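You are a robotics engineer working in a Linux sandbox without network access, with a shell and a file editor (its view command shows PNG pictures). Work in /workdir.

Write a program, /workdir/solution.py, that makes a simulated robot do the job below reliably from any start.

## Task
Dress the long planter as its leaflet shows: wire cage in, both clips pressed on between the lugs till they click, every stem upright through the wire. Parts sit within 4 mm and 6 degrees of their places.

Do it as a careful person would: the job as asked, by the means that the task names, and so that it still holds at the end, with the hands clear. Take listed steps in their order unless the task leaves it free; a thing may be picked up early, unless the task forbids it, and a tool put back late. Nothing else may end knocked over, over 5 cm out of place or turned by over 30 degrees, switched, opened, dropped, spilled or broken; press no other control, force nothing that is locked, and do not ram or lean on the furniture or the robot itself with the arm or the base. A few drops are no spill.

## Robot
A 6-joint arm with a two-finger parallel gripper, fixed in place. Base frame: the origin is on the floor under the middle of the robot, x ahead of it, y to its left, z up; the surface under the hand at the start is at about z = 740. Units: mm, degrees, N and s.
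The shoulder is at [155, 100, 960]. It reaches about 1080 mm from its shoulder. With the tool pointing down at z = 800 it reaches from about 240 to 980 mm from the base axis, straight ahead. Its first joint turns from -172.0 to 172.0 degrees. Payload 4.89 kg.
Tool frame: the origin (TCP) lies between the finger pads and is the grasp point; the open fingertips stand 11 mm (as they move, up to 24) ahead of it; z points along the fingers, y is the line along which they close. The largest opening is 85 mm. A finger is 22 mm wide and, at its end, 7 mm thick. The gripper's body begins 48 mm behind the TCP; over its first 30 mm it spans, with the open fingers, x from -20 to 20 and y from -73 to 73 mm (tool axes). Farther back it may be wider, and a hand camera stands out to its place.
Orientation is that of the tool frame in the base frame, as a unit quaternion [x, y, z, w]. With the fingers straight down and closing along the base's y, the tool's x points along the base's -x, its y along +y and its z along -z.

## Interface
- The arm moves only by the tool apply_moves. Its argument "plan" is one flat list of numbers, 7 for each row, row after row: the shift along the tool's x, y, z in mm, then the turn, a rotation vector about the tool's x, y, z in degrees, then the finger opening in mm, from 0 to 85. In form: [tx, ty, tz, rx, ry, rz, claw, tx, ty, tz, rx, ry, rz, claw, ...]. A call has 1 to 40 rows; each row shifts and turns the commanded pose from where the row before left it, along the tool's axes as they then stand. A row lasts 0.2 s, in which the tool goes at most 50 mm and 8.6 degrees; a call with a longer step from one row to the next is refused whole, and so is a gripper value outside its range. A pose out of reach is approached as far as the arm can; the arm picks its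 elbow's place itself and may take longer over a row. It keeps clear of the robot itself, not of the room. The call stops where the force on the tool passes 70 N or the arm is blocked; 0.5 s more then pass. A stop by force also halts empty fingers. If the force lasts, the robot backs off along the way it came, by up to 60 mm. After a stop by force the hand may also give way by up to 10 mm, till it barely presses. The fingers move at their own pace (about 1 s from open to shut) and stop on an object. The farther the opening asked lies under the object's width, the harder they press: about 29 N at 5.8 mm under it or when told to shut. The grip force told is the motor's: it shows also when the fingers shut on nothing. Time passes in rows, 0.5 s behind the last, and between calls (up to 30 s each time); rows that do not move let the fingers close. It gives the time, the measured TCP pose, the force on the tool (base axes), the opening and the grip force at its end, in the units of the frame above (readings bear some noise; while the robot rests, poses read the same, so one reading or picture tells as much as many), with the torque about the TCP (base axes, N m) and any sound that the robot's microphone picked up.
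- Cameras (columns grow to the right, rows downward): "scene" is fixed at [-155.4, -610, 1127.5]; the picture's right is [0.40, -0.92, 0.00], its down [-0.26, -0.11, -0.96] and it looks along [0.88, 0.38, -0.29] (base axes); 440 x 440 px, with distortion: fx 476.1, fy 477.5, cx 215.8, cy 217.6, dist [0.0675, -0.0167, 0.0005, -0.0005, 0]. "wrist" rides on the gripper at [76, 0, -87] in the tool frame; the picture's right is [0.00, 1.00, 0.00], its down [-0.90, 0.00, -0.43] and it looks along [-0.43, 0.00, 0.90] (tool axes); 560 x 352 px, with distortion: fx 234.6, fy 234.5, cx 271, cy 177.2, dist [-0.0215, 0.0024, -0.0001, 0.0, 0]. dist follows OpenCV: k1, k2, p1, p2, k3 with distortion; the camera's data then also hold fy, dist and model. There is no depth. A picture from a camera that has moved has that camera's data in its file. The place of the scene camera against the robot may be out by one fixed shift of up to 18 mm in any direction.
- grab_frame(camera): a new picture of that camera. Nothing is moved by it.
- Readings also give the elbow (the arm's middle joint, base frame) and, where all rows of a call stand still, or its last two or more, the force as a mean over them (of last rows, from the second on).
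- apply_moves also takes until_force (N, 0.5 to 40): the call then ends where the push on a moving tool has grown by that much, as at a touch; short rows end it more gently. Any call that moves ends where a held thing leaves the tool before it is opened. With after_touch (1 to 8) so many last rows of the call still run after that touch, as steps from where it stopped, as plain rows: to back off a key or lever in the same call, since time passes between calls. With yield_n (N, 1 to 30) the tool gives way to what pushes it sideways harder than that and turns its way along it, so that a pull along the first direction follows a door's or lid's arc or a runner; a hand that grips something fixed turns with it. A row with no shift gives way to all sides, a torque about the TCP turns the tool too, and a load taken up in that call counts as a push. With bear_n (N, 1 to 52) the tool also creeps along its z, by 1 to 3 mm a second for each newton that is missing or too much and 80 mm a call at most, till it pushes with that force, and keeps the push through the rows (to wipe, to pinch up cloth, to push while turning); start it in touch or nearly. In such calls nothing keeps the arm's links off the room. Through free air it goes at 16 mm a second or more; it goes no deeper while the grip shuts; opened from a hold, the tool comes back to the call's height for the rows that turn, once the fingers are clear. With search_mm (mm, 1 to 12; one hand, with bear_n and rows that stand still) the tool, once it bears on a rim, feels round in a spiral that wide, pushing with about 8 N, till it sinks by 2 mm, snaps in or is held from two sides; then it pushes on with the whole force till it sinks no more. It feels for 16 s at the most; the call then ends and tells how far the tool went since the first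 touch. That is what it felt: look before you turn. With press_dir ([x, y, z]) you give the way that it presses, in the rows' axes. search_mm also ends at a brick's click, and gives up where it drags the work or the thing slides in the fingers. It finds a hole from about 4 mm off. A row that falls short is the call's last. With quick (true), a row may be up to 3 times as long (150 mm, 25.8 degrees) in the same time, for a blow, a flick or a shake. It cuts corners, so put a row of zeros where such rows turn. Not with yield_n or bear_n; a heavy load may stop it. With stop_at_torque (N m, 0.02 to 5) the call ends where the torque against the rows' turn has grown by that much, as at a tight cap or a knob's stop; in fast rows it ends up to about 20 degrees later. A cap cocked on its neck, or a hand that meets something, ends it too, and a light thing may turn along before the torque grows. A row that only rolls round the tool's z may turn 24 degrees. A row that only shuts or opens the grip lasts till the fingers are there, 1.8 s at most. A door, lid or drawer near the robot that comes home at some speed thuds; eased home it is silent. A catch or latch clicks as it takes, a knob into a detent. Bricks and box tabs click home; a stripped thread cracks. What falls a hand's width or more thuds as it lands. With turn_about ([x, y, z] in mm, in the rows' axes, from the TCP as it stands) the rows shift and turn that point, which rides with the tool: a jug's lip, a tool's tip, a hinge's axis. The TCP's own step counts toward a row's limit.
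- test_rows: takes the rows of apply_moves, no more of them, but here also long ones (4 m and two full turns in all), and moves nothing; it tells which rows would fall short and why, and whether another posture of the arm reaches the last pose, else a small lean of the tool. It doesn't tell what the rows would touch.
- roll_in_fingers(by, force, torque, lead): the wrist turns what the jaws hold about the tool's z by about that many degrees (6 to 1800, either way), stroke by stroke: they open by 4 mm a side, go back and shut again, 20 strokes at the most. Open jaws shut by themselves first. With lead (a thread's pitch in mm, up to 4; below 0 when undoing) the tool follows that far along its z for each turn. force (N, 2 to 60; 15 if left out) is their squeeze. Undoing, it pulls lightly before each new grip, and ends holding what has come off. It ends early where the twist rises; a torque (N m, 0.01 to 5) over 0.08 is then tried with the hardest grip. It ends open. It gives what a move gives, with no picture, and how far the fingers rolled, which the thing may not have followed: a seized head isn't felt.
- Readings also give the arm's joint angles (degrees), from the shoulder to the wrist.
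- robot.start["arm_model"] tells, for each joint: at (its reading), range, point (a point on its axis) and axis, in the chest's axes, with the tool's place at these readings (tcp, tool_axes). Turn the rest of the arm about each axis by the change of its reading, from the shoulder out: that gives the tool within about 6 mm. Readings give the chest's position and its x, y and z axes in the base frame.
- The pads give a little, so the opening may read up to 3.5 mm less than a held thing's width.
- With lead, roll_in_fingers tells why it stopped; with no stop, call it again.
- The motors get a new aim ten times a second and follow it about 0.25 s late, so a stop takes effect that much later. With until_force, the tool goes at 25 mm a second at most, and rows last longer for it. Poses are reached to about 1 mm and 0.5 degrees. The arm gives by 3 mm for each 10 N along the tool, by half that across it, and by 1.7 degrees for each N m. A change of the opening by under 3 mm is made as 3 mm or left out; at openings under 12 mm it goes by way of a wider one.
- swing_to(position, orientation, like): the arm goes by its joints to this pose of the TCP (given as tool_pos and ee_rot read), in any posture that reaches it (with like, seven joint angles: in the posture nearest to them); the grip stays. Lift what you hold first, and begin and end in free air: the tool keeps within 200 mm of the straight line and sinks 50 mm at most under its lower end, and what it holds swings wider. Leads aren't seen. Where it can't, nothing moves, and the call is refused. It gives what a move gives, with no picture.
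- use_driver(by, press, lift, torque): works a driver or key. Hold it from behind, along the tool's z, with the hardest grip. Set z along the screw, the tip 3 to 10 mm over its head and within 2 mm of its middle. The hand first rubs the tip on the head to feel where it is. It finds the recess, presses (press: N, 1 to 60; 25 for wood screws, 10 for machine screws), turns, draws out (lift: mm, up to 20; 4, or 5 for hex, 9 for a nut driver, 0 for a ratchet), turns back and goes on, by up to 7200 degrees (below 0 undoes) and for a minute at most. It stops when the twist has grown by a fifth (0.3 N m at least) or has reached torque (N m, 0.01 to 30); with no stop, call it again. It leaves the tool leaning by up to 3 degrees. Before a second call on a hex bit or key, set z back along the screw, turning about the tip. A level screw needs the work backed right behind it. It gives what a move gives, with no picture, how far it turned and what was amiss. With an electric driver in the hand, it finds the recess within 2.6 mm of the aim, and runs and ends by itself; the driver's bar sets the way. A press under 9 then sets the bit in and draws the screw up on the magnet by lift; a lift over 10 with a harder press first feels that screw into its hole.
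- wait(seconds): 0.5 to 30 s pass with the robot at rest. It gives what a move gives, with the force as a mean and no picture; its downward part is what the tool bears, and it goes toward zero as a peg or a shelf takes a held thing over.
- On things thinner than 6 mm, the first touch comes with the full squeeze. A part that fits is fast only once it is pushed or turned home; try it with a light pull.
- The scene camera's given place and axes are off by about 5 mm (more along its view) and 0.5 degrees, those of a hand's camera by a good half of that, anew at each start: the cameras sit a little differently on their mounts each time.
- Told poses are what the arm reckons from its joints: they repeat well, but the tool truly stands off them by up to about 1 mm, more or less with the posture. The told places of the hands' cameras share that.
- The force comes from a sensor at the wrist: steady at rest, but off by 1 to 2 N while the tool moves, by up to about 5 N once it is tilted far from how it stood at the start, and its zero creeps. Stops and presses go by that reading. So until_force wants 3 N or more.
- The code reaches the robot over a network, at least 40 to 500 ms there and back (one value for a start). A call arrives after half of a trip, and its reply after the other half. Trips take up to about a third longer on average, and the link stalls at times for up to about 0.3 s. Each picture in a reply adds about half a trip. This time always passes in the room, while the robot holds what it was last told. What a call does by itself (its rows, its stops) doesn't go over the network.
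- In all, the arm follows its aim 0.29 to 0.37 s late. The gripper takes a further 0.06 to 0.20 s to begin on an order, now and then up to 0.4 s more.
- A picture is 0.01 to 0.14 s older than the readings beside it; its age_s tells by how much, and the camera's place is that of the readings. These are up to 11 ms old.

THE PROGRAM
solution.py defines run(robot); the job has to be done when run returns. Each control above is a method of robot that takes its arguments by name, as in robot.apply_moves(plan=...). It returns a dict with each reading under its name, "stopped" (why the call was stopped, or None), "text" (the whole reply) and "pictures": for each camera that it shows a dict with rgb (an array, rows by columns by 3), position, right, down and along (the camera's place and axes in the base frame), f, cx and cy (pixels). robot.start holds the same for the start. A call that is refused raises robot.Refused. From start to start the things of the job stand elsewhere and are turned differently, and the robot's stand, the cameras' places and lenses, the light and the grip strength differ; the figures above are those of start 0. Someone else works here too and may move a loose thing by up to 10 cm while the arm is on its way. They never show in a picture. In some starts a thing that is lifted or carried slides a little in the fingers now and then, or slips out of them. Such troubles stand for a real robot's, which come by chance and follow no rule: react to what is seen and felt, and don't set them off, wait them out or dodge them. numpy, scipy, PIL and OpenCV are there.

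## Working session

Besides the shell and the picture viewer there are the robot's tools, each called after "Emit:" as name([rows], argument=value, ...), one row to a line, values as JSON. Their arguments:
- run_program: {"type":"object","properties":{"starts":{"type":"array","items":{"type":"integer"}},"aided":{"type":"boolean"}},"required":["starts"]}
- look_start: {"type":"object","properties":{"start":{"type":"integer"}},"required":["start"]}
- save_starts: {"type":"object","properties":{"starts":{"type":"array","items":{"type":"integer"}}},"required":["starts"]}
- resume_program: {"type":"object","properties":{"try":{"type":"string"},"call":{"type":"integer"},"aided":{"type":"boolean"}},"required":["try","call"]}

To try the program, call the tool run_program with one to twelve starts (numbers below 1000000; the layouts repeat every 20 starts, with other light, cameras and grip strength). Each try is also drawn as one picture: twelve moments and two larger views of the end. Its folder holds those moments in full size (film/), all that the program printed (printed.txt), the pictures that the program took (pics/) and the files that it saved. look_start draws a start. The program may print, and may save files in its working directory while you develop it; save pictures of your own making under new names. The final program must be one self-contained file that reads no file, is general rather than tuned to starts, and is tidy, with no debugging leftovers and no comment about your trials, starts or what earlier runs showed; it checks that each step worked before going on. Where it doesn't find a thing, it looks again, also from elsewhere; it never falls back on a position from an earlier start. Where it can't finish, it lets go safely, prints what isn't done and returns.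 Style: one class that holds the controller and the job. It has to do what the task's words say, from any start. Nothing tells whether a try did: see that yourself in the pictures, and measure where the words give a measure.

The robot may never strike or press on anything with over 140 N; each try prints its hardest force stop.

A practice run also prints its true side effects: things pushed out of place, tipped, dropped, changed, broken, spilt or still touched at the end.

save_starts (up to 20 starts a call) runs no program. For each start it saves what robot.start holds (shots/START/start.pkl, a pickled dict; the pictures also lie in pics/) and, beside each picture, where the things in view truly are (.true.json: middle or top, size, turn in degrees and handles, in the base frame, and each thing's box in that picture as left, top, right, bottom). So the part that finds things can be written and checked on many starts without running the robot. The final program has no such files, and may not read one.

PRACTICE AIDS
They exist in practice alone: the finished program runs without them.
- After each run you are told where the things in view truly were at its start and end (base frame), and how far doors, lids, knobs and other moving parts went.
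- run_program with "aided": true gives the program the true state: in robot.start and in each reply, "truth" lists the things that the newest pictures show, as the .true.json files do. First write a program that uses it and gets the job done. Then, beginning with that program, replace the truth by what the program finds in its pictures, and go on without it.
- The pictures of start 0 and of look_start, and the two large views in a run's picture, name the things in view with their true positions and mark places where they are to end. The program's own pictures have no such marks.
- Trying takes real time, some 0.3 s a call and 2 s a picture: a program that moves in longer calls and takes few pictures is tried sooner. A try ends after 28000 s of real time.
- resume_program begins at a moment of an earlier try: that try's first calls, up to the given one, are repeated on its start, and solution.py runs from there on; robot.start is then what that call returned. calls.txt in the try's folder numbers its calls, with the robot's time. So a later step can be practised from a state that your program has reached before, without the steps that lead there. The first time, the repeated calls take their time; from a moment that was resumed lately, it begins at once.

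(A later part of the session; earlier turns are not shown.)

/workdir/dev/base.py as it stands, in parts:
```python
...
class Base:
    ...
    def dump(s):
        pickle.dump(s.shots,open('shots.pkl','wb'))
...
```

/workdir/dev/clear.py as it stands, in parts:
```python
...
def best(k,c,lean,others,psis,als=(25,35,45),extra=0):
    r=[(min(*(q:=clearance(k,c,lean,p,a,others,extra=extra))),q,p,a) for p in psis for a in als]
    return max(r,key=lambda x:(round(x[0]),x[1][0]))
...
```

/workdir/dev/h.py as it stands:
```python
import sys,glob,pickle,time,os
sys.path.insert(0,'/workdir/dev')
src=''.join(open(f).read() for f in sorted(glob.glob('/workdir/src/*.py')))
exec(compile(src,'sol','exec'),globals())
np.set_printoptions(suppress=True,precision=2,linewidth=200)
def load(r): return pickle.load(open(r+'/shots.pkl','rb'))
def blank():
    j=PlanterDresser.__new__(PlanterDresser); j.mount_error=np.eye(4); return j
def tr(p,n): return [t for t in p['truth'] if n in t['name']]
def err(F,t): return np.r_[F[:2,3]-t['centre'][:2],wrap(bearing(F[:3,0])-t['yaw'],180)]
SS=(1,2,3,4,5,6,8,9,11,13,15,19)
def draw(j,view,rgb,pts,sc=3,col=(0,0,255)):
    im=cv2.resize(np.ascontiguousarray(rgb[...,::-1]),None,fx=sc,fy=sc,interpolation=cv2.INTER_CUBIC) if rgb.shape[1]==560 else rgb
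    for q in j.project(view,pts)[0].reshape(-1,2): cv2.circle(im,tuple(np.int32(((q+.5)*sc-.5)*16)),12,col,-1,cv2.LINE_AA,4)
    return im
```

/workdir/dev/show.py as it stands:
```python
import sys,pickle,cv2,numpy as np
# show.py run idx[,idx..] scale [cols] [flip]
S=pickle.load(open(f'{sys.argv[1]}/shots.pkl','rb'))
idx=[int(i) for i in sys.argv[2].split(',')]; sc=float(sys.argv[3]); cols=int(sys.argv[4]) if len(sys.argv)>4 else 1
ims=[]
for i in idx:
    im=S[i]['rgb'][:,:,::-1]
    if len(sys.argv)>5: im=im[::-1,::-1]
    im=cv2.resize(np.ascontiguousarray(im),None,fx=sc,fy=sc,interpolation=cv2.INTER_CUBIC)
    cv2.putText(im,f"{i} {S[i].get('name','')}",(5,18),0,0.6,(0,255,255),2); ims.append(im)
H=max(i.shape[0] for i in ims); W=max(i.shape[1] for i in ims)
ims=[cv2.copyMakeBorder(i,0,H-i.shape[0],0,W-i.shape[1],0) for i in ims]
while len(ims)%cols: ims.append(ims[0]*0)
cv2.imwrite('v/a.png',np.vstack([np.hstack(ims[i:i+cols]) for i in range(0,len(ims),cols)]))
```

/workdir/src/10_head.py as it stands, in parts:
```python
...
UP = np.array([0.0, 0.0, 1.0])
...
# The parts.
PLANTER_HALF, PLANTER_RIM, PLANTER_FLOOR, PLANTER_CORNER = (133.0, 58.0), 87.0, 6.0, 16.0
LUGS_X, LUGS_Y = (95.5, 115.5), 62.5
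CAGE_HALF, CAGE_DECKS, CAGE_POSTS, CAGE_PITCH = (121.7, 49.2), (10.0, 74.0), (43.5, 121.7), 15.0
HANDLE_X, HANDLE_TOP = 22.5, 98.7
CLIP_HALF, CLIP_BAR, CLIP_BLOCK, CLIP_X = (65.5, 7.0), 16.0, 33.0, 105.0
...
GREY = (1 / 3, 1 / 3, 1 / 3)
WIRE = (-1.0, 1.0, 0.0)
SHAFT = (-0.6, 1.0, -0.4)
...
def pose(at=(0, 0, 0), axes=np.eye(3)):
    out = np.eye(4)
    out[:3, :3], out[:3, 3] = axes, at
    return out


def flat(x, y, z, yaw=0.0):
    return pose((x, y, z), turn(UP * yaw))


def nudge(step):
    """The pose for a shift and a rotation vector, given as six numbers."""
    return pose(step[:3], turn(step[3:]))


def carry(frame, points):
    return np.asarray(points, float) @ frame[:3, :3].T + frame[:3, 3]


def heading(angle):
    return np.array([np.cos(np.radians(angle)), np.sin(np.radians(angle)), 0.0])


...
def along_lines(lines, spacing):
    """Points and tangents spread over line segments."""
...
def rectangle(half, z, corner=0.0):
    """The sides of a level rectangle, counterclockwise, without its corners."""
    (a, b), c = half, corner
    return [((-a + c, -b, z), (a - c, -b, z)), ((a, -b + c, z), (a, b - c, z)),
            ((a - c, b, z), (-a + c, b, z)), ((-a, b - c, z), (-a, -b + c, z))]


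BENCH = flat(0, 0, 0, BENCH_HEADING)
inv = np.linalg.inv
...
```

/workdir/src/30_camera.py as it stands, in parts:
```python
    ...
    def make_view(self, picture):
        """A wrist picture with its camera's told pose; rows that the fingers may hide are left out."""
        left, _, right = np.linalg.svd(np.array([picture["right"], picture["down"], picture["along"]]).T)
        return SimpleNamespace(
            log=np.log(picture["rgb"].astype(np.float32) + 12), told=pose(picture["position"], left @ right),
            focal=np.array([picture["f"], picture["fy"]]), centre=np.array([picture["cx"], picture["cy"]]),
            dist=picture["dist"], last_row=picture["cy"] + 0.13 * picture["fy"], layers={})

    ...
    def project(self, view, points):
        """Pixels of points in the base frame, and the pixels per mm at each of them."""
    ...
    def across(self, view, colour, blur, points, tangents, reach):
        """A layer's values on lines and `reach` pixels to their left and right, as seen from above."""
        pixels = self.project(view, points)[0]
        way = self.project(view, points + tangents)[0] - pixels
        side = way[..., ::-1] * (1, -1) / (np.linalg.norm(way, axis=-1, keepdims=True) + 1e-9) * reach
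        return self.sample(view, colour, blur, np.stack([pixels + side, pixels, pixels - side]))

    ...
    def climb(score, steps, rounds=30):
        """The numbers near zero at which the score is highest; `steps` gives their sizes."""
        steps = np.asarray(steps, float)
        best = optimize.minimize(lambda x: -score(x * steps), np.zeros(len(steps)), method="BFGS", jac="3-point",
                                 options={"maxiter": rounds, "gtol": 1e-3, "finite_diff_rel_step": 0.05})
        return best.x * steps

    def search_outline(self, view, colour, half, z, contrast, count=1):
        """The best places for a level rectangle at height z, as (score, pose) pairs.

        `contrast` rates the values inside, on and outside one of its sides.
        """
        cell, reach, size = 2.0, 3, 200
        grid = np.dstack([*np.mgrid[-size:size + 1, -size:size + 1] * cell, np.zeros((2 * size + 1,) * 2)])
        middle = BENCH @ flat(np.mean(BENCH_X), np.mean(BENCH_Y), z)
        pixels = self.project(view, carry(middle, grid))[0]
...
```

```bash
cd /workdir; cat > src/40_parts.py <<'E'
    # ------------------------------------------------------------------ cage, planter and clips

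    @staticmethod
    def cage_wires():
        """The cage's stout frame and the mesh of its top deck, each as points and tangents."""
        low, top = CAGE_DECKS
        frame = rectangle(CAGE_HALF, low) + rectangle(CAGE_HALF, top)
        for side in (-1, 1):
            frame += [((side * x, y, low), (side * x, y, top)) for x in CAGE_POSTS for y in (-CAGE_HALF[1], CAGE_HALF[1])]
            frame += [((side * HANDLE_X, -11, HANDLE_TOP), (side * HANDLE_X, 11, HANDLE_TOP))]
        radius = CAGE_PITCH / 3 ** 0.5
        mesh = []
        for row in range(-4, 5):
            for column in range(-9, 9):
                cell = np.array([(column + row % 2 / 2) * CAGE_PITCH, row * 1.5 * radius, top])
                mesh += [(cell + radius * heading(a), cell + radius * heading(a + 60)) for a in (-30, 30, 90)]
        points, tangents = along_lines(mesh, 4.0)
        inside = (np.abs(points[:, :2]) < np.array(CAGE_HALF) - 4).all(1)
        return along_lines(frame, 4.0), (points[inside], tangents[inside])

    def cage_match(self, views, frame, blur):
        """How well the pictures show the cage's wires at this pose, from 0 to 1."""
        wires = self.wires[:1] if blur > 1 else self.wires
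        points, tangents = (np.vstack(part) for part in zip(*wires))
        points, tangents = carry(frame, points), tangents @ frame[:3, :3].T
        total = 0.0
        for view in views:
            left, on, right = self.across(view, WIRE, blur, points, tangents, 1.5 + 1.5 * blur)
            seen = np.clip((view.last_row - self.project(view, points)[0][:, 1]) / 10, 0, 1)
            total += np.mean(np.tanh((on - (left + right) / 2) * 6) * seen)
        return total / len(views)

    def fit_flat(self, match, views, frame, blurs):
        """Slides and turns a part about the vertical till it matches the pictures best."""
        for blur in blurs:
            step = self.climb(lambda s: 100 * match(views, frame @ flat(s[0], s[1], 0, s[2]), blur), (1, 1, 0.5))
            frame = frame @ flat(step[0], step[1], 0, step[2])
        return frame, match(views, frame, blurs[-1])

    def calibrate(self, views, frame):
        """Finds how the camera truly sits on the hand, from views of the cage from several sides."""
        state = np.zeros(10)
        spread = np.array([3, 3, 3, 0.7, 0.7, 0.7, 99, 99, 1, 99])

        def score(values, blur):
            self.mount_error = nudge(values[:6])
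            return 100 * self.cage_match(views, frame @ flat(*values[6:]), blur) - 0.05 * np.sum((values / spread) ** 2)

        for blur in (4.0, 2.0, 0.7):
            state = state + self.climb(lambda s: score(state + s, blur), (1, 1, 1, 0.25, 0.25, 0.25, 1, 1, 1, 0.5), 60)
        self.mount_error = nudge(state[:6])
        return frame @ flat(*state[6:])

E
cat > dev/t3.py <<'E'
exec(open('/workdir/dev/h.py').read())
out={}
for s in SS:
    S=load(f'runs/011_start{s}'); j=blank(); j.wires=j.cage_wires(); V=[j.make_view(x) for x in S[:6]]; t=time.time()
    c=j.search_outline(V[0],WIRE,CAGE_HALF,814,lambda i,m,o:np.tanh((m-o)/.1),1)[0][1]
    c,_=j.fit_flat(j.cage_match,V[1:],c,(4.,))
    c=j.calibrate(V[1:],c); t=time.time()-t
    M=j.mount_error; out[s]=(M,c)
    per=[j.fit_flat(j.cage_match,[v],c,(.7,)) for v in V]
    print(s,'%.1f'%t,M[:3,3],Rotation.from_matrix(M[:3,:3]).as_rotvec(degrees=True),err(c,tr(S[0],'cage')[0]),'z %.1f'%c[2,3],np.array([p[1] for p in per]),np.array([np.linalg.norm((p[0]-c)[:3,3]) for p in per]))
    if s==1:
        P=carry(c,np.vstack([w[0] for w in j.wires]))
        cv2.imwrite('v/a.png',np.vstack([draw(j,V[i],S[i]['rgb'],P,4)[100:900,400:1800] for i in (1,2)]))
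pickle.dump(out,open('dev/cal.pkl','wb'))
E
python3 dev/t3.py
```

```text
1 9.1 [-1.88  1.32 -2.38] [-0.06  0.05 -0.02] [-0.82 -1.33 -0.4 ] z 738.8 [0.28 0.4  0.4  0.34 0.34 0.35] [0.54 0.17 0.09 0.13 0.24 0.12]
2 6.2 [-0.51 -0.21 -0.8 ] [0.   0.03 0.28] [-0.18  0.28 -0.79] z 738.9 [0.29 0.43 0.42 0.35 0.36 0.35] [0.25 0.14 0.18 0.27 0.19 0.11]
3 7.2 [0.37 0.15 1.39] [ 0.06  0.09 -0.08] [-0.38 -0.7  -0.17] z 739.0 [0.27 0.38 0.38 0.31 0.32 0.35] [0.48 0.07 0.14 0.15 0.13 0.14]
4 8.3 [ 2.73 -0.24 -1.43] [0.11 0.2  0.06] [-0.13 -0.87  0.2 ] z 738.9 [0.32 0.43 0.43 0.37 0.35 0.4 ] [0.39 0.09 0.04 0.19 0.12 0.09]
5 7.4 [ 0.96 -0.14  2.78] [ 0.11 -0.31  0.09] [ 0.5  -0.3  -0.37] z 739.5 [0.28 0.41 0.46 0.33 0.33 0.36] [0.79 0.21 0.13 0.14 0.23 0.26]
6 6.4 [ 0.94 -0.05 -0.52] [-0.26  0.16 -0.05] [-0.13 -0.38 -0.52] z 739.2 [0.32 0.49 0.48 0.38 0.39 0.47] [0.69 0.1  0.07 0.17 0.14 0.1 ]
8 6.0 [-3.32 -1.34 -8.76] [-0.16  0.16 -0.22] [ 0.75 -0.63 -0.22] z 739.0 [0.22 0.3  0.34 0.25 0.23 0.25] [0.83 0.16 0.15 0.16 0.16 0.08]
9 10.6 [3.58 2.35 4.39] [-0.25  0.24  0.07] [ 0.75 -0.68  0.53] z 739.5 [0.22 0.35 0.34 0.29 0.27 0.32] [0.11 0.2  0.13 0.11 0.13 0.3 ]
11 7.4 [0.51 3.7  0.85] [-0.32 -0.4  -0.06] [ 0.9  -0.18 -0.01] z 739.3 [0.25 0.36 0.39 0.29 0.29 0.33] [0.42 0.07 0.04 0.17 0.22 0.11]
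13 6.3 [ 0.63 -0.38  1.32] [0.1  0.32 0.39] [ 0.26  0.27 -0.31] z 738.5 [0.27 0.4  0.41 0.33 0.32 0.37] [0.43 0.14 0.15 0.15 0.16 0.24]
15 8.0 [ 1.86  1.02 -1.31] [ 0.36 -0.22 -0.19] [ 1.17 -0.23  0.2 ] z 739.4 [0.34 0.53 0.48 0.41 0.41 0.49] [0.63 0.18 0.07 0.06 0.05 0.11]
19 8.6 [ 1.49 -2.52  0.46] [ 0.2   0.55 -0.06] [-0.03  0.52 -0.11] z 739.4 [0.24 0.4  0.41 0.32 0.33 0.39] [0.61 0.02 0.03 0.13 0.12 0.12]
```

View /workdir/v/a.png

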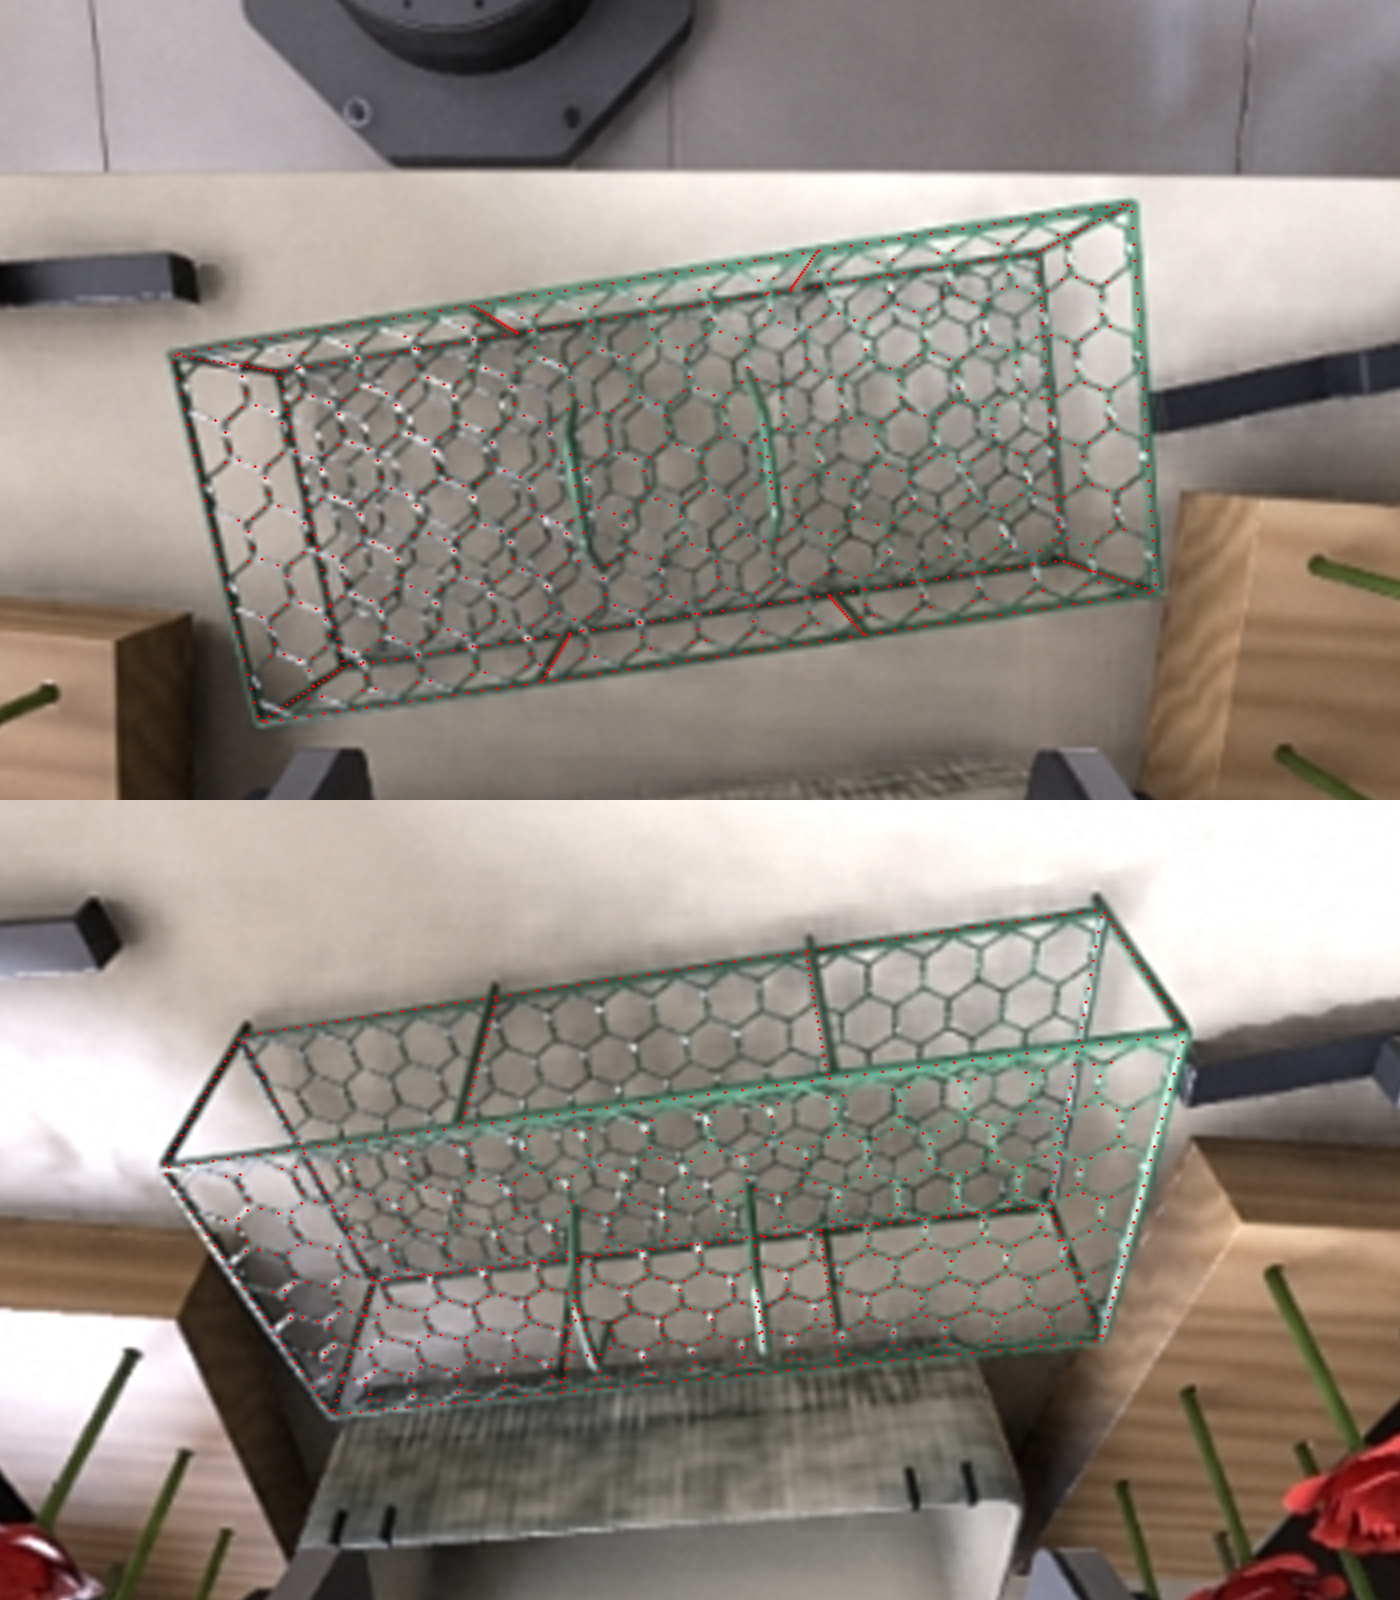

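```bash
cd /workdir; cat > dev/t4.py <<'E'
exec(open('/workdir/dev/h.py').read())
cal=pickle.load(open('dev/cal.pkl','rb'))
for s in (1,2,4,6,15):
    S=load(f'runs/011_start{s}'); j=blank(); V=[j.make_view(x) for x in S[1:6]]; j.mount_error,c=cal[s]
    fr,me=j.cage_wires()
    def sc(P,T):
        j.wires=[(P,T)]; return 100*j.cage_match(V,c,.7)
    o=[]
    for z in (10,74):
        P,T=along_lines(rectangle(CAGE_HALF,z),2)
        x=j.climb(lambda q:sc(P*[1+q[0]/121.7,1+q[1]/49.2,1]+[0,0,q[2]],T),(1,1,1)); o+=list(x+[121.7,49.2,z+c[2,3]-740])
    for z in (10,74):
        P,T=me; x=j.climb(lambda q:sc(P*[1+q[0]/105,1+q[1]/39,1]+[q[3],q[4],q[2]+z-74],T),(1,1,1,1,1)); o+=list(x+[105,39,z+c[2,3]-740,0,0])
    P,T=along_lines([((a*43.5,b*49.2,12),(a*43.5,b*49.2,72)) for a in(1,-1) for b in (1,-1)],2)
    x=j.climb(lambda q:sc(P*[1+q[0]/43.5,1+q[1]/49.2,1],T),(1,1)); o+=list(x+[43.5,49.2])
    P,T=along_lines([((a*22.5,-9,98.7),(a*22.5,9,98.7)) for a in(1,-1)],1)
    x=j.climb(lambda q:sc(P*[1+q[0]/22.5,1,1]+[0,0,q[1]],T),(1,1)); o+=list(x+[22.5,98.7+c[2,3]-740])
    print(np.round(o,1))
# mean rectified planter
acc=[]
for s in (1,2,4,6,15,19):
    S=load(f'runs/011_start{s}'); j=blank(); j.mount_error,c=cal[s]; t=tr(S[0],'planter')[0]; F=flat(*t['centre'][:2],740,t['yaw'])
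    g=np.dstack([*np.mgrid[-145:145:.25,-75:75:.25],np.full((1160,600),87.)]).transpose(1,0,2)
    px=np.float32(j.project(j.make_view(S[6]),carry(F,g))[0])
    im=cv2.remap(np.ascontiguousarray(S[6]['rgb'][...,::-1]),px[...,0],px[...,1],cv2.INTER_CUBIC)
    for x in (-135,-131,131,135): im[::8,int((x+145)*4)]=(0,0,255)
    for y in (-60,-56,56,60): im[int((y+75)*4),::8]=(0,0,255)
    acc.append(cv2.resize(im,None,fx=.7,fy=.7,interpolation=cv2.INTER_AREA))
cv2.imwrite('v/a.png',np.vstack([np.hstack(acc[i:i+2]) for i in (0,2)]))
E
python3 dev/t4.py
```

```text
[121.9  48.9   9.6 121.9  49.   72.2 105.3  38.3  10.1  -0.2   0.2 105.3  38.7  72.6  -0.1  -0.1  45.1  49.3  22.7  97.3]
[121.6  49.   10.  121.7  49.1  72.2 105.4  38.6   9.7  -0.   -0.  105.4  38.8  72.5  -0.1  -0.1  45.1  49.2  22.5  99. ]
[121.8  49.    9.7 121.8  49.1  72.2 105.3  38.4  10.1  -0.1   0.2 105.2  38.8  72.9  -0.1  -0.   45.   49.2  22.4  97.9]
[121.6  49.   10.4 121.8  49.1  72.6 105.1  38.6  11.    0.    0.  105.2  38.8  73.   -0.1  -0.1  45.1  49.2  22.4 100.2]
[121.7  49.   10.6 121.6  49.1  72.9 105.3  38.6  10.5  -0.2  -0.  105.   38.9  73.3  -0.1  -0.1  45.1  49.2  22.3 101.8]
```

View /workdir/v/a.png

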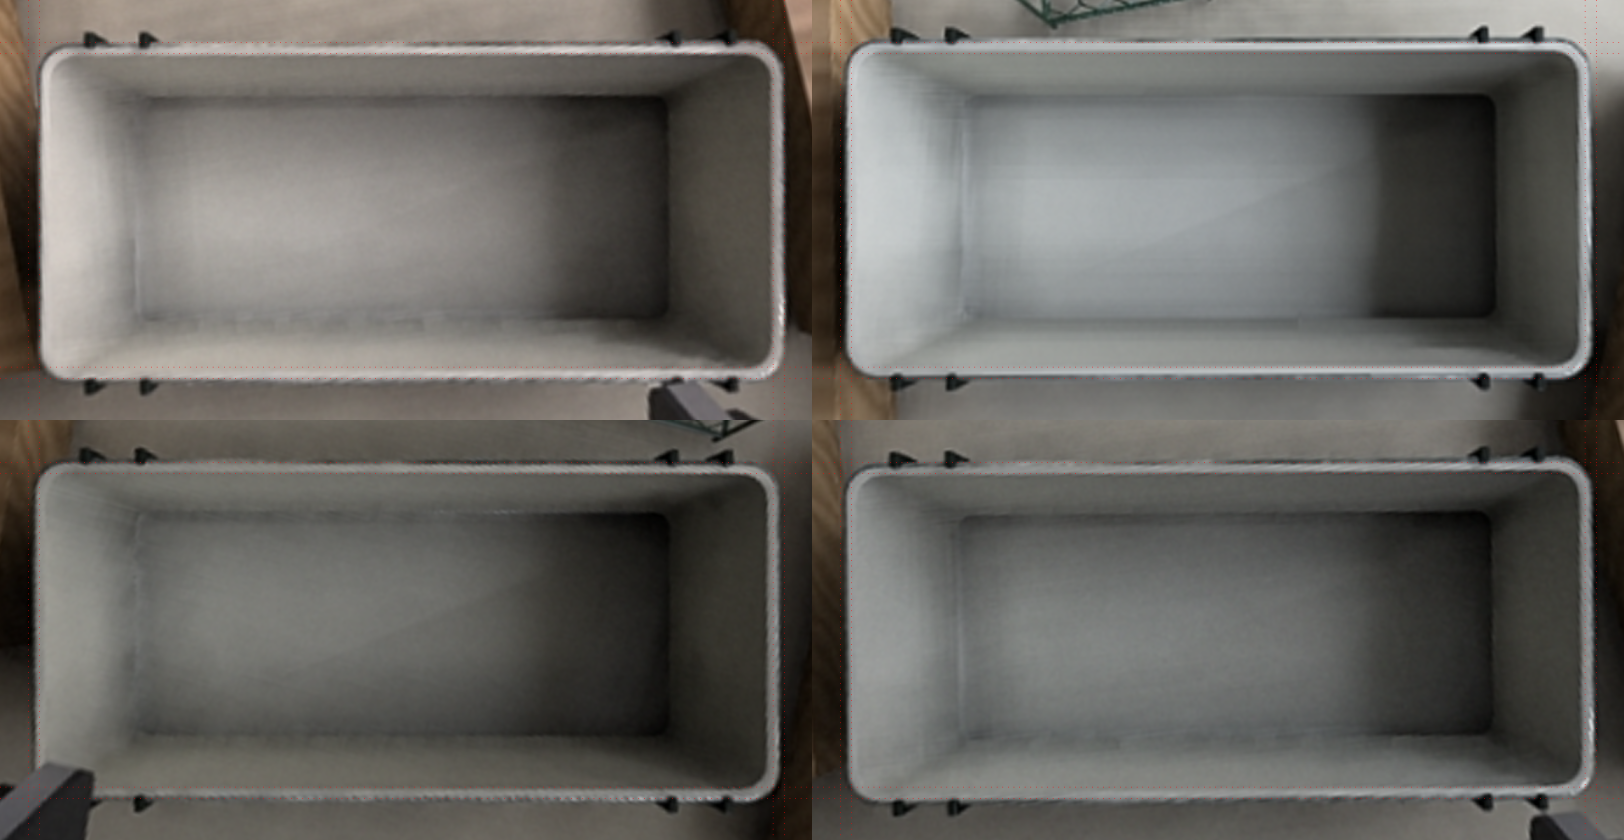

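```bash
cd /workdir; sed -i 's/(121.7, 49.2), (10.0, 74.0), (43.5, 121.7)/(121.7, 49.1), (10.0, 73.0), (45.0, 121.7)/' src/10_head.py
cat >> src/40_parts.py <<'E'
    def planter_match(self, views, frame, blur):
        """How well the pictures show the planter's bright rim and dark lugs at this pose."""
        rim, rim_way = along_lines(rectangle(PLANTER_HALF, PLANTER_RIM, PLANTER_CORNER), 4.0)
        lugs, lug_way = along_lines([((sx * x, sy * (LUGS_Y - 1.5), PLANTER_RIM - 1), (sx * x, sy * (LUGS_Y + 1.5), PLANTER_RIM - 1))
                                     for x in LUGS_X for sx in (-1, 1) for sy in (-1, 1)], 1.5)
        inward = np.cross(UP, rim_way) * PLANTER_WALL / 2
        total = 0.0
        for view in views:
            for edge, sign in ((rim + inward, -1), (rim - inward, 1)):
                left, _, right = self.across(view, GREY, blur, carry(frame, edge), rim_way @ frame[:3, :3].T, blur)
                rise = np.tanh(sign * (left - right) * 5)
                total += np.mean(np.maximum(rise, -0.3 * rise) * self.clear_of_fingers(view, carry(frame, edge))) / 3
            left, on, right = self.across(view, GREY, blur, carry(frame, lugs), lug_way @ frame[:3, :3].T, 2.5 + blur)
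            total += np.mean(np.tanh((left + right) / 2 - on) * self.clear_of_fingers(view, carry(frame, lugs))) / 3
        return total / len(views)

    def clip_match(self, views, frame, blur):
        """How well pictures from above show the dark outline of a clip at this pose."""
        points, tangents = along_lines(rectangle(CLIP_HALF, CLIP_BAR - 1, 1.0), 2.0)
        weights = np.where(np.abs(tangents[:, 1]) > 0.5, 3.0, np.abs(points[:, 0]) > 20)
        total = 0.0
        for view in views:
            inside, _, outside = self.across(view, RED, blur, carry(frame, points), tangents @ frame[:3, :3].T, blur)
            contrast = (np.exp(outside) - np.exp(inside)) / np.median(np.exp(outside))
            total += np.average(np.tanh(contrast * 2), weights=weights)
        return total / len(views)

E
python3 - <<'E'
s=open('/workdir/src/40_parts.py').read()
s=s.replace("""            seen = np.clip((view.last_row - self.project(view, points)[0][:, 1]) / 10, 0, 1)
            total += np.mean(np.tanh((on - (left + right) / 2) * 6) * seen)""","""            total += np.mean(np.tanh((on - (left + right) / 2) * 6) * self.clear_of_fingers(view, points))""")
open('/workdir/src/40_parts.py','w').write(s)
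s=open('/workdir/src/30_camera.py').read()
s=s.replace("""    @staticmethod
    def sample(""","""    def clear_of_fingers(self, view, points):
        return np.clip((view.last_row - self.project(view, points)[0][..., 1]) / 10, 0, 1)

    @staticmethod
    def sample(""")
open('/workdir/src/30_camera.py','w').write(s)
s=open('/workdir/src/10_head.py').read()
s=s.replace("LUGS_X, LUGS_Y = (95.5, 115.5), 62.5","PLANTER_WALL, LUGS_X, LUGS_Y = 4.0, (95.5, 115.5), 62.5").replace("WIRE = (","RED = (1.0, 0.0, 0.0)\nWIRE = (")
open('/workdir/src/10_head.py','w').write(s)
E
python3 dev/t3.py | cut -c1-110 | head -4
cat > dev/t5.py <<'E'
exec(open('/workdir/dev/h.py').read())
cal=pickle.load(open('dev/cal.pkl','rb'))
for s in SS:
    S=load(f'runs/011_start{s}'); j=blank(); V=[j.make_view(x) for x in S]; j.mount_error,c=cal[s]; t=tr(S[0],'planter')[0]
    F=flat(*t['centre'][:2],740,t['yaw'])@flat(2,-2,0,1)
    F,m=j.fit_flat(j.planter_match,V[6:10],F,(3.,1.5,.7))
    def sc(q):
        global PLANTER_HALF,PLANTER_RIM,LUGS_X,PLANTER_WALL
        PLANTER_HALF=(132+q[0],58+q[1]); PLANTER_RIM=87+q[2]; LUGS_X=(95.5+q[3],115.5+q[4]); PLANTER_WALL=4+q[5]; PLANTER_CORNER=16
        return 100*j.planter_match(V[6:10],F,.7)
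    per=[j.fit_flat(j.planter_match,[v],F,(.7,)) for v in V[6:10]]
    q=j.climb(sc,[1]*6); sc(q*0)
    k=j.search_outline(V[0],(1.5,0,-.8),CLIP_HALF,756,lambda i,m,o:np.tanh((o-i)/.6),3)
    kk=[j.fit_flat(j.clip_match,[V[14],V[19]][int(carry(inv(BENCH),x[1][:3,3])[1]<200)::2][:1],x[1],(3.,1.5,.8)) for x in k]
    print(s,err(F,t),'%.2f'%m,np.array([np.linalg.norm((p[0]-F)[:3,3]) for p in per]),np.round(q,1),'|',np.array([x[0] for x in k]),np.array([x[1] for x in kk]),min([err(x[0]@flat(0,0,0,90),tr(S[0],'clip')[0]) for x in kk],key=np.linalg.norm))
E
python3 dev/t5.py
```

```text
1 9.8 [-1.83  1.25 -2.29] [-0.06  0.03 -0.03] [-0.87 -1.34 -0.39] z 739.6 [0.29 0.41 0.43 0.34 0.35 0.37] [0.6
2 7.3 [-0.55 -0.33 -0.73] [-0.01  0.05  0.27] [-0.18  0.32 -0.78] z 739.6 [0.29 0.44 0.46 0.36 0.37 0.36] [0.1
3 9.2 [0.28 0.09 1.51] [ 0.06  0.12 -0.12] [-0.42 -0.68 -0.12] z 739.8 [0.28 0.39 0.4  0.32 0.33 0.36] [0.47 0
4 6.4 [ 2.68 -0.2  -1.34] [0.13 0.21 0.  ] [-0.18 -0.86  0.26] z 739.7 [0.32 0.45 0.46 0.38 0.36 0.42] [0.51 0
1 [ 0.02 -1.   -0.17] 0.43 [0.3  0.98 1.47 0.78] [ 0.7  0.3 -2.  -0.1 -0.4 -0.9] | [0.9  0.78 0.57] [0.71 0.69 0.18] [ 0.6  -1.47 -1.18]
2 [ 0.35  1.42 -0.02] 0.53 [0.33 0.83 0.52 0.54] [ 0.7  0.3 -1.7  0.  -0.3 -1. ] | [0.91 0.69 0.62] [0.73 0.74 0.24] [-1.03  0.43 -1.09]
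3 [-0.66  0.13  0.76] 0.43 [0.58 0.71 1.07 1.  ] [ 0.2  0.2 -1.4 -0.4 -0.5 -0.9] | [0.9  0.73 0.5 ] [0.69 0.68 0.32] [ 0.1  -1.16  0.7 ]
4 [0.71 0.49 0.25] 0.49 [0.23 0.93 1.27 0.23] [ 0.5  0.4 -1.6 -0.2 -0.4 -0.8] | [0.93 0.74 0.51] [0.76 0.71 0.13] [-0.13 -0.08  0.29]
5 [ 1.04  1.6  -0.69] 0.53 [0.24 0.32 0.82 0.57] [ 0.6  0.3 -1.  -0.1 -0.3 -0.6] | [0.92 0.82 0.57] [0.71 0.73 0.26] [ 1.18  0.62 -0.51]
6 [ 0.29  0.36 -0.49] 0.49 [0.28 0.69 0.63 0.84] [ 0.7  0.3 -1.4 -0.1 -0.3 -1. ] | [0.9  0.74 0.51] [0.73 0.73 0.25] [ 0.52 -0.78 -0.26]
8 [0.86 0.53 0.16] 0.50 [0.19 0.44 0.64 0.41] [ 0.8  0.2 -1.1 -0.1 -0.4 -0.2] | [0.84 0.72 0.4 ] [0.62 0.63 0.28] [ 0.54 -0.25 -0.61]
9 [-3.1  -0.12  0.45] 0.31 [0.62 0.36 4.3  5.63] [ 0.2  0.  -0.8  0.  -0.4 -0.2] | [0.89 0.75 0.5 ] [0.63 0.63 0.28] [-3.85 -0.1  -0.09]
11 [ 1.11  0.62 -0.14] 0.49 [0.27 0.47 0.55 0.13] [ 1.1  0.4 -1.1 -0.1 -0.3 -0.3] | [0.87 0.83 0.66] [0.62 0.67 0.17] [-0.04  1.51  0.2 ]
13 [0.73 0.74 0.13] 0.44 [0.64 0.89 1.37 1.47] [ 0.7  0.3 -2.5 -0.  -0.4 -0.7] | [0.9  0.71 0.49] [0.71 0.68 0.33] [ 0.05  0.5  -0.68]
15 [2.21 1.18 0.46] 0.55 [0.25 1.01 0.91 0.51] [ 1.   0.6 -2.2  0.5  0.3 -1. ] | [0.93 0.76 0.5 ] [0.79 0.75 0.27] [1.52 0.92 0.7 ]
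19 [ 0.62  0.78 -0.06] 0.56 [0.05 0.56 0.74 0.47] [ 0.7  0.3 -0.9 -0.  -0.4 -0.9] | [0.89 0.72 0.68] [0.7  0.67 0.24] [ 0.7   1.22 -0.43]
```

```bash
cd /workdir; sed -i 's/(133.0, 58.0), 87.0, 6.0, 16.0/(132.7, 58.3), 85.7, 6.0, 16.0/; s/= 4.0, (95.5, 115.5), 62.5/= 3.3, (95.3, 115.2), 62.5/' src/10_head.py
cat > dev/t6.py <<'E'
exec(open('/workdir/dev/h.py').read())
for s in SS:
    S=load(f'runs/011_start{s}'); last={}
    for i,x in enumerate(S):
        for n in ('planter','cage','dahlia'):
            t=tr(x,n)
            if t:
                c=np.array(t[0]['centre']+[t[0]['yaw']])
                if n in last and np.abs(c-last[n]).max()>1: print(s,i,n,last[n],c)
                last[n]=c
E
python3 dev/t6.py; python3 dev/show.py runs/011_start9 6,7,8,9 1.3 2
```

```text
3 15 dahlia [ 722.  -47.  845. -130.] [ 721.  -39.  845. -124.]
9 15 dahlia [ 724.  -43.  845. -131.] [ 724.  -40.  845. -111.]
```

View /workdir/v/a.png

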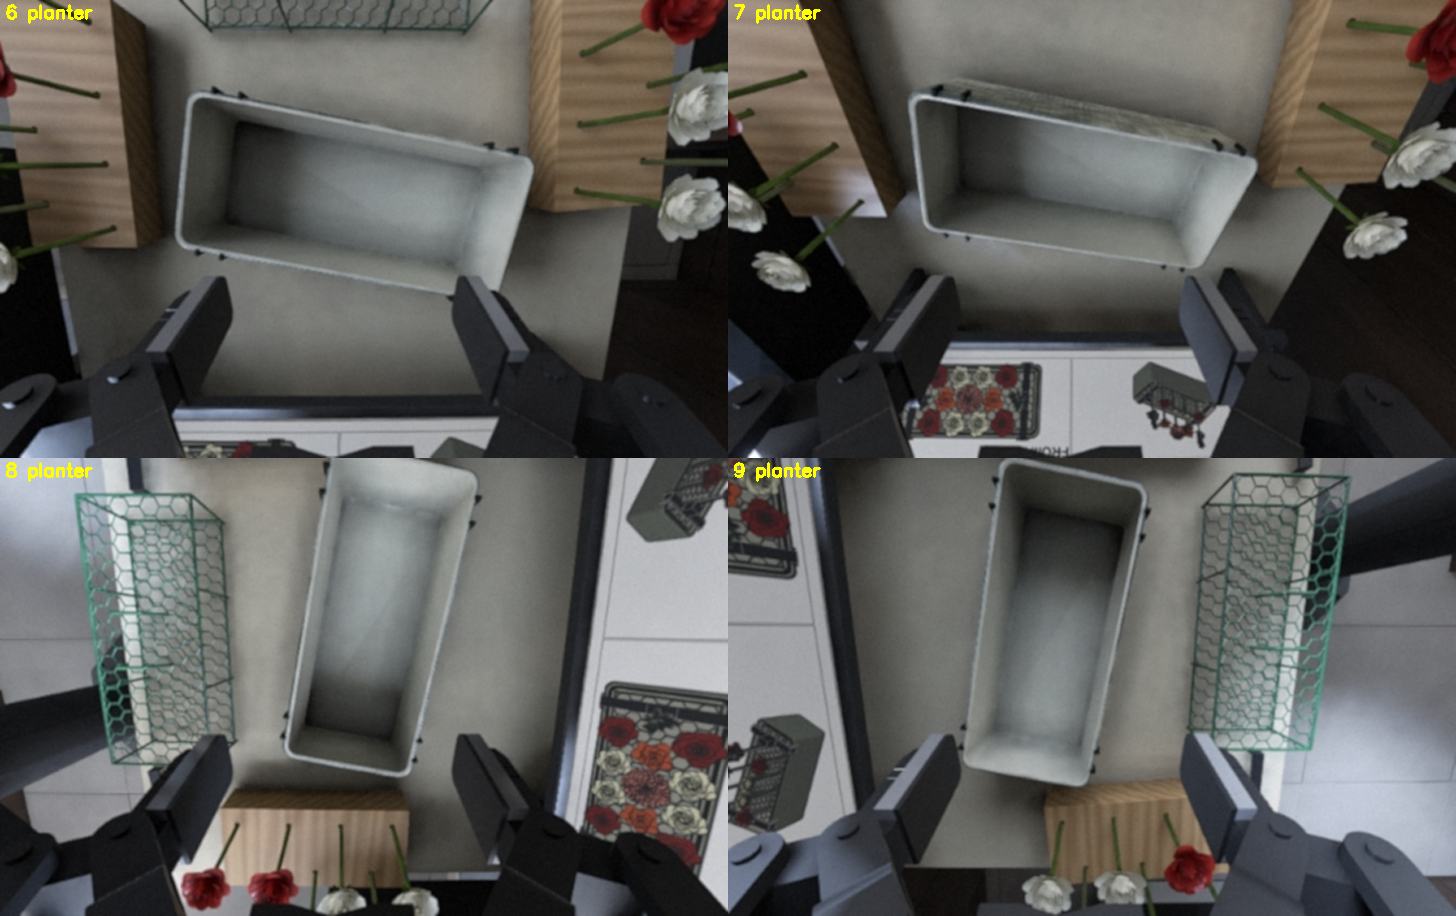

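```bash
cd /workdir; cat > dev/t7.py <<'E'
exec(open('/workdir/dev/h.py').read())
cal=pickle.load(open('dev/cal.pkl','rb'))
for s in (9,1):
    S=load(f'runs/011_start{s}'); j=blank(); j.wires=j.cage_wires(); V=[j.make_view(x) for x in S]; j.mount_error,c=cal[s]; t=tr(S[0],'planter')[0]
    F=flat(*t['centre'][:2],740,t['yaw'])
    for i in (0,1,2,3,4,5,6,7,8,9,12,17):
        a,m=j.fit_flat(j.cage_match,[V[i]],c,(3.,1.5,.7)); b,n=j.fit_flat(j.planter_match,[V[i]],F,(2.,.7))
        print(s,i,S[i]['age_s'],err(a,tr(S[0],'cage')[0]),'%.2f'%m,err(b,t),'%.2f'%n, carry(inv(pose(S[i]['tp'],S[i]['tR'])),S[i]['position']))
E
python3 dev/t7.py
```

```text
9 0 0.032 [-3.55 -0.56  0.62] 0.23 [-3.88 -0.33  0.34] 0.39 [ 75.6    0.03 -87.66]
9 1 0.041 [-3.23 -0.74  0.54] 0.36 [0. 0. 0.] 0.00 [ 76.2   -0.43 -87.78]
9 2 0.023 [-2.99 -0.68  0.59] 0.35 [-9.12  5.43 -2.9 ] 0.05 [ 75.27  -0.31 -87.08]
9 3 0.021 [0.56 3.08 0.5 ] 0.30 [1.04 2.7  0.16] 0.28 [ 76.05   0.73 -87.95]
9 4 0.025 [ 0.83 -4.47  0.5 ] 0.28 [ 1.24 -4.27  0.05] 0.34 [ 76.86  -0.87 -87.48]
9 5 0.023 [-2.88 -0.75  0.58] 0.32 [0. 0. 0.] 0.00 [ 75.96  -0.56 -87.94]
9 6 0.05 [-4.3  -0.82  0.62] 0.05 [-3.09 -0.93  0.22] 0.49 [ 76.    -0.65 -87.4 ]
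9 7 0.027 [ 1.62 -0.89  1.69] 0.00 [-3.03 -0.53  0.13] 0.51 [ 75.37   0.11 -87.65]
9 8 0.025 [-0.11  3.42  0.41] 0.29 [0.55 3.03 0.16] 0.38 [ 76.23   1.04 -87.59]
9 9 0.029 [ 0.09 -3.72  0.53] 0.28 [ 0.72 -4.32  0.19] 0.45 [ 76.67  -0.49 -87.77]
9 12 0.024 [ 1.81 -6.56  2.11] 0.10 [ 0.34 -5.57  0.08] 0.27 [ 76.64  -1.29 -87.08]
9 17 0.031 [0.8  3.37 0.  ] 0.10 [0.34 4.46 0.39] 0.25 [ 76.47   0.54 -87.52]
1 0 0.047 [-1.46 -1.27 -0.41] 0.29 [-1.22 -1.27 -0.22] 0.56 [ 76.04  -0.61 -87.48]
1 1 0.044 [-0.77 -1.23 -0.4 ] 0.41 [ 0.  0. -0.] 0.00 [ 76.27  -0.33 -87.4 ]
1 2 0.039 [-0.79 -1.32 -0.37] 0.43 [-21.1    3.27  -9.08] 0.11 [ 75.56  -0.25 -87.32]
1 3 0.048 [-0.93 -1.28 -0.37] 0.34 [-0.16 -1.62 -0.06] 0.38 [ 75.96  -0.   -87.23]
1 4 0.024 [-0.94 -1.49 -0.44] 0.35 [-0.62 -1.3  -0.19] 0.33 [ 76.92  -0.01 -86.9 ]
1 5 0.05 [-0.88 -1.42 -0.39] 0.37 [ 0.  0. -0.] 0.00 [ 76.01  -0.37 -86.93]
1 6 0.046 [-0.84 -0.73 -0.43] 0.12 [ 0.09 -1.24 -0.19] 0.58 [ 76.54  -0.72 -87.09]
1 7 0.038 [-0.49  0.18 -0.73] 0.04 [-0.28 -0.79 -0.09] 0.67 [ 75.94  -0.48 -87.44]
1 8 0.03 [-0.82 -0.95 -0.53] 0.30 [-0.05 -1.56 -0.09] 0.42 [ 76.21   0.07 -87.46]
1 9 0.047 [-1.06 -0.95 -0.35] 0.29 [ 0.22 -1.01 -0.18] 0.48 [ 76.8   -0.24 -87.02]
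1 12 0.049 [-5.36  1.43 -3.23] 0.13 [-1.01 -1.27 -0.37] 0.30 [ 76.8   -0.42 -87.16]
1 17 0.053 [ 0.34 -2.13 -0.78] 0.11 [ 0.65 -2.38 -0.38] 0.33 [ 75.76   0.61 -87.12]
```

```bash
cd /workdir; cat > dev/t8.py <<'E'
exec(open('/workdir/dev/h.py').read())
cal=pickle.load(open('dev/cal.pkl','rb'))
M,c=cal[9]; print(M[:3,3],Rotation.from_matrix(M[:3,:3]).as_rotvec(degrees=True),c[2,3])
S=load('runs/011_start9'); j=blank(); j.wires=j.cage_wires(); V=[j.make_view(x) for x in S[:6]]
om=optimize.minimize
def mm(*a,**k):
    r=om(*a,**k); print(r.nit,r.nfev,r.message[:30],'%.2f'%r.fun,r.x); return r
optimize.minimize=mm
c=j.search_outline(V[0],WIRE,CAGE_HALF,814,lambda i,m,o:np.tanh((m-o)/.1),1)[0][1]
c,_=j.fit_flat(j.cage_match,V[1:],c,(4.,))
c=j.calibrate(V[1:],c)
E
python3 dev/t8.py
```

```text
[1.22 0.36 3.95] [-0.13  0.18  0.05] 740.0034936936119
7 56 Optimization terminated succes -14.97 [ 1.09 -2.57 -1.03]
22 1459 Desired error not necessarily  -15.53 [-0.97 -0.91  1.53  1.15 -1.12 -0.11 -2.51  1.78 -0.07  0.02]
28 1334 Desired error not necessarily  -25.37 [ 0.94 -0.66  1.26 -1.37  0.45  0.27  1.81 -0.97  0.04  0.07]
18 1250 Desired error not necessarily  -21.79 [ 1.25  1.94  1.16 -0.3   1.38  0.03  3.06 -2.63  0.04  0.1 ]
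```

```bash
cd /workdir; python3 - <<'E'
s=open('/workdir/src/30_camera.py').read()
a=s.index("        steps = np.asarray(steps, float)"); b=s.index("    def search_outline")
s=s[:a]+'''        axes = np.diag(np.asarray(steps, float))

        def slope(x):
            return np.array([score(x @ axes - 0.2 * axis) - score(x @ axes + 0.2 * axis) for axis in axes]) / 0.4

        best = optimize.minimize(lambda x: -score(x @ axes), np.zeros(len(axes)), jac=slope, method="SLSQP",
                                 bounds=[(-15, 15)] * len(axes), options={"maxiter": rounds, "ftol": 1e-3})
        return best.x @ axes

'''+s[b:]
open('/workdir/src/30_camera.py','w').write(s)
s=open('/workdir/src/40_parts.py').read()
a=s.index("        state = np.zeros(10)"); b=s.index("    def planter_match")
s=s[:a]+'''        state = np.zeros(10)
        spread = np.array([3, 3, 4, 0.5, 0.5, 0.5, 99, 99, 0.5, 99])
        sizes = np.array([1, 1, 1, 0.25, 0.25, 0.25, 1, 1, 1, 0.5])

        def score(values, blur):
            self.mount_error = nudge(values[:6])
            return 100 * self.cage_match(views, frame @ flat(*values[6:]), blur) - 0.05 * np.sum((values / spread) ** 2)

        for blur in (3.0, 1.5, 1.1, 0.7, 0.7):
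            free = sizes * (1, 1, 0, 0, 0, 0, 1, 1, 0, 1) if blur > 2 else sizes
            state = state + self.climb(lambda s: score(state + s, blur), free, 60)
        self.mount_error = nudge(state[:6])
        return frame @ flat(*state[6:])

'''+s[b:]
open('/workdir/src/40_parts.py','w').write(s)
E
python3 dev/t8.py; python3 dev/t3.py
```

```text
[1.22 0.36 3.95] [-0.13  0.18  0.05] 740.0034936936119
5 5 Optimization terminated succes -14.97 [ 1.09 -2.56 -1.03]
8 8 Optimization terminated succes -19.28 [-2.25 -1.93  0.    0.    0.    0.   -2.22  2.03  0.    0.17]
16 21 Optimization terminated succes -29.16 [ 2.54  0.51  3.16 -0.32 -0.51  0.15  2.04 -1.54 -0.   -0.07]
10 15 Optimization terminated succes -31.61 [-0.1   0.22  0.12  0.    0.36 -0.03  0.3  -0.27 -0.03  0.07]
16 20 Optimization terminated succes -21.83 [ 1.08  1.57  0.72 -0.17  0.82  0.02  2.22 -2.03  0.03  0.03]
1 3 Optimization terminated succes -21.83 [ 0.  0. -0. -0.  0.  0. -0. -0. -0.  0.]
1 4.4 [-1.93  1.34 -2.42] [-0.05  0.04  0.02] [-0.87 -1.35 -0.43] z 739.7 [0.29 0.41 0.43 0.34 0.35 0.37] [0.58 0.14 0.09 0.1  0.18 0.13]
2 4.8 [-0.54 -0.22 -0.77] [0.   0.05 0.24] [-0.16  0.33 -0.74] z 739.7 [0.29 0.44 0.46 0.36 0.37 0.36] [0.25 0.14 0.19 0.19 0.14 0.11]
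3 4.4 [0.27 0.23 1.51] [ 0.09  0.11 -0.09] [-0.42 -0.68 -0.16] z 739.8 [0.28 0.39 0.4  0.32 0.33 0.36] [0.52 0.07 0.13 0.09 0.07 0.12]
4 4.5 [ 2.64 -0.15 -1.36] [0.14 0.21 0.05] [-0.18 -0.87  0.21] z 739.7 [0.32 0.45 0.46 0.38 0.36 0.42] [0.48 0.09 0.07 0.11 0.07 0.11]
5 4.7 [ 0.89 -0.1   2.91] [ 0.14 -0.28  0.02] [ 0.47 -0.28 -0.3 ] z 740.2 [0.29 0.42 0.48 0.34 0.34 0.38] [0.83 0.2  0.16 0.11 0.19 0.23]
6 4.4 [ 0.88  0.11 -0.45] [-0.22  0.16  0.02] [-0.15 -0.37 -0.58] z 740.0 [0.32 0.5  0.51 0.4  0.4  0.49] [0.97 0.08 0.07 0.18 0.14 0.09]
8 5.1 [-3.31 -1.46 -8.73] [-0.17  0.14 -0.14] [ 0.72 -0.64 -0.31] z 739.8 [0.22 0.3  0.36 0.26 0.23 0.25] [0.68 0.15 0.15 0.12 0.11 0.11]
9 7.1 [1.27 0.38 4.  ] [-0.12  0.17  0.04] [-3.09 -0.68  0.59] z 740.0 [0.23 0.36 0.35 0.21 0.02 0.32] [0.57 0.18 0.1  9.93 0.44 0.19]
11 5.0 [0.4  3.73 1.04] [-0.3  -0.38 -0.01] [ 0.89 -0.17 -0.05] z 740.1 [0.25 0.37 0.41 0.3  0.29 0.34] [0.55 0.05 0.07 0.12 0.15 0.09]
13 5.0 [ 0.73 -0.19  1.41] [0.15 0.32 0.31] [ 0.21  0.26 -0.23] z 739.4 [0.27 0.41 0.43 0.33 0.34 0.37] [0.51 0.11 0.2  0.06 0.09 0.23]
15 4.9 [ 1.83  0.93 -1.34] [ 0.35 -0.22 -0.17] [ 1.13 -0.22  0.2 ] z 740.2 [0.34 0.55 0.52 0.43 0.41 0.5 ] [0.54 0.15 0.1  0.09 0.11 0.15]
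19 4.8 [ 1.63 -2.62  0.57] [ 0.2   0.52 -0.03] [-0.06  0.52 -0.14] z 740.1 [0.25 0.42 0.43 0.33 0.34 0.4 ] [0.63 0.04 0.06 0.08 0.08 0.1 ]
```

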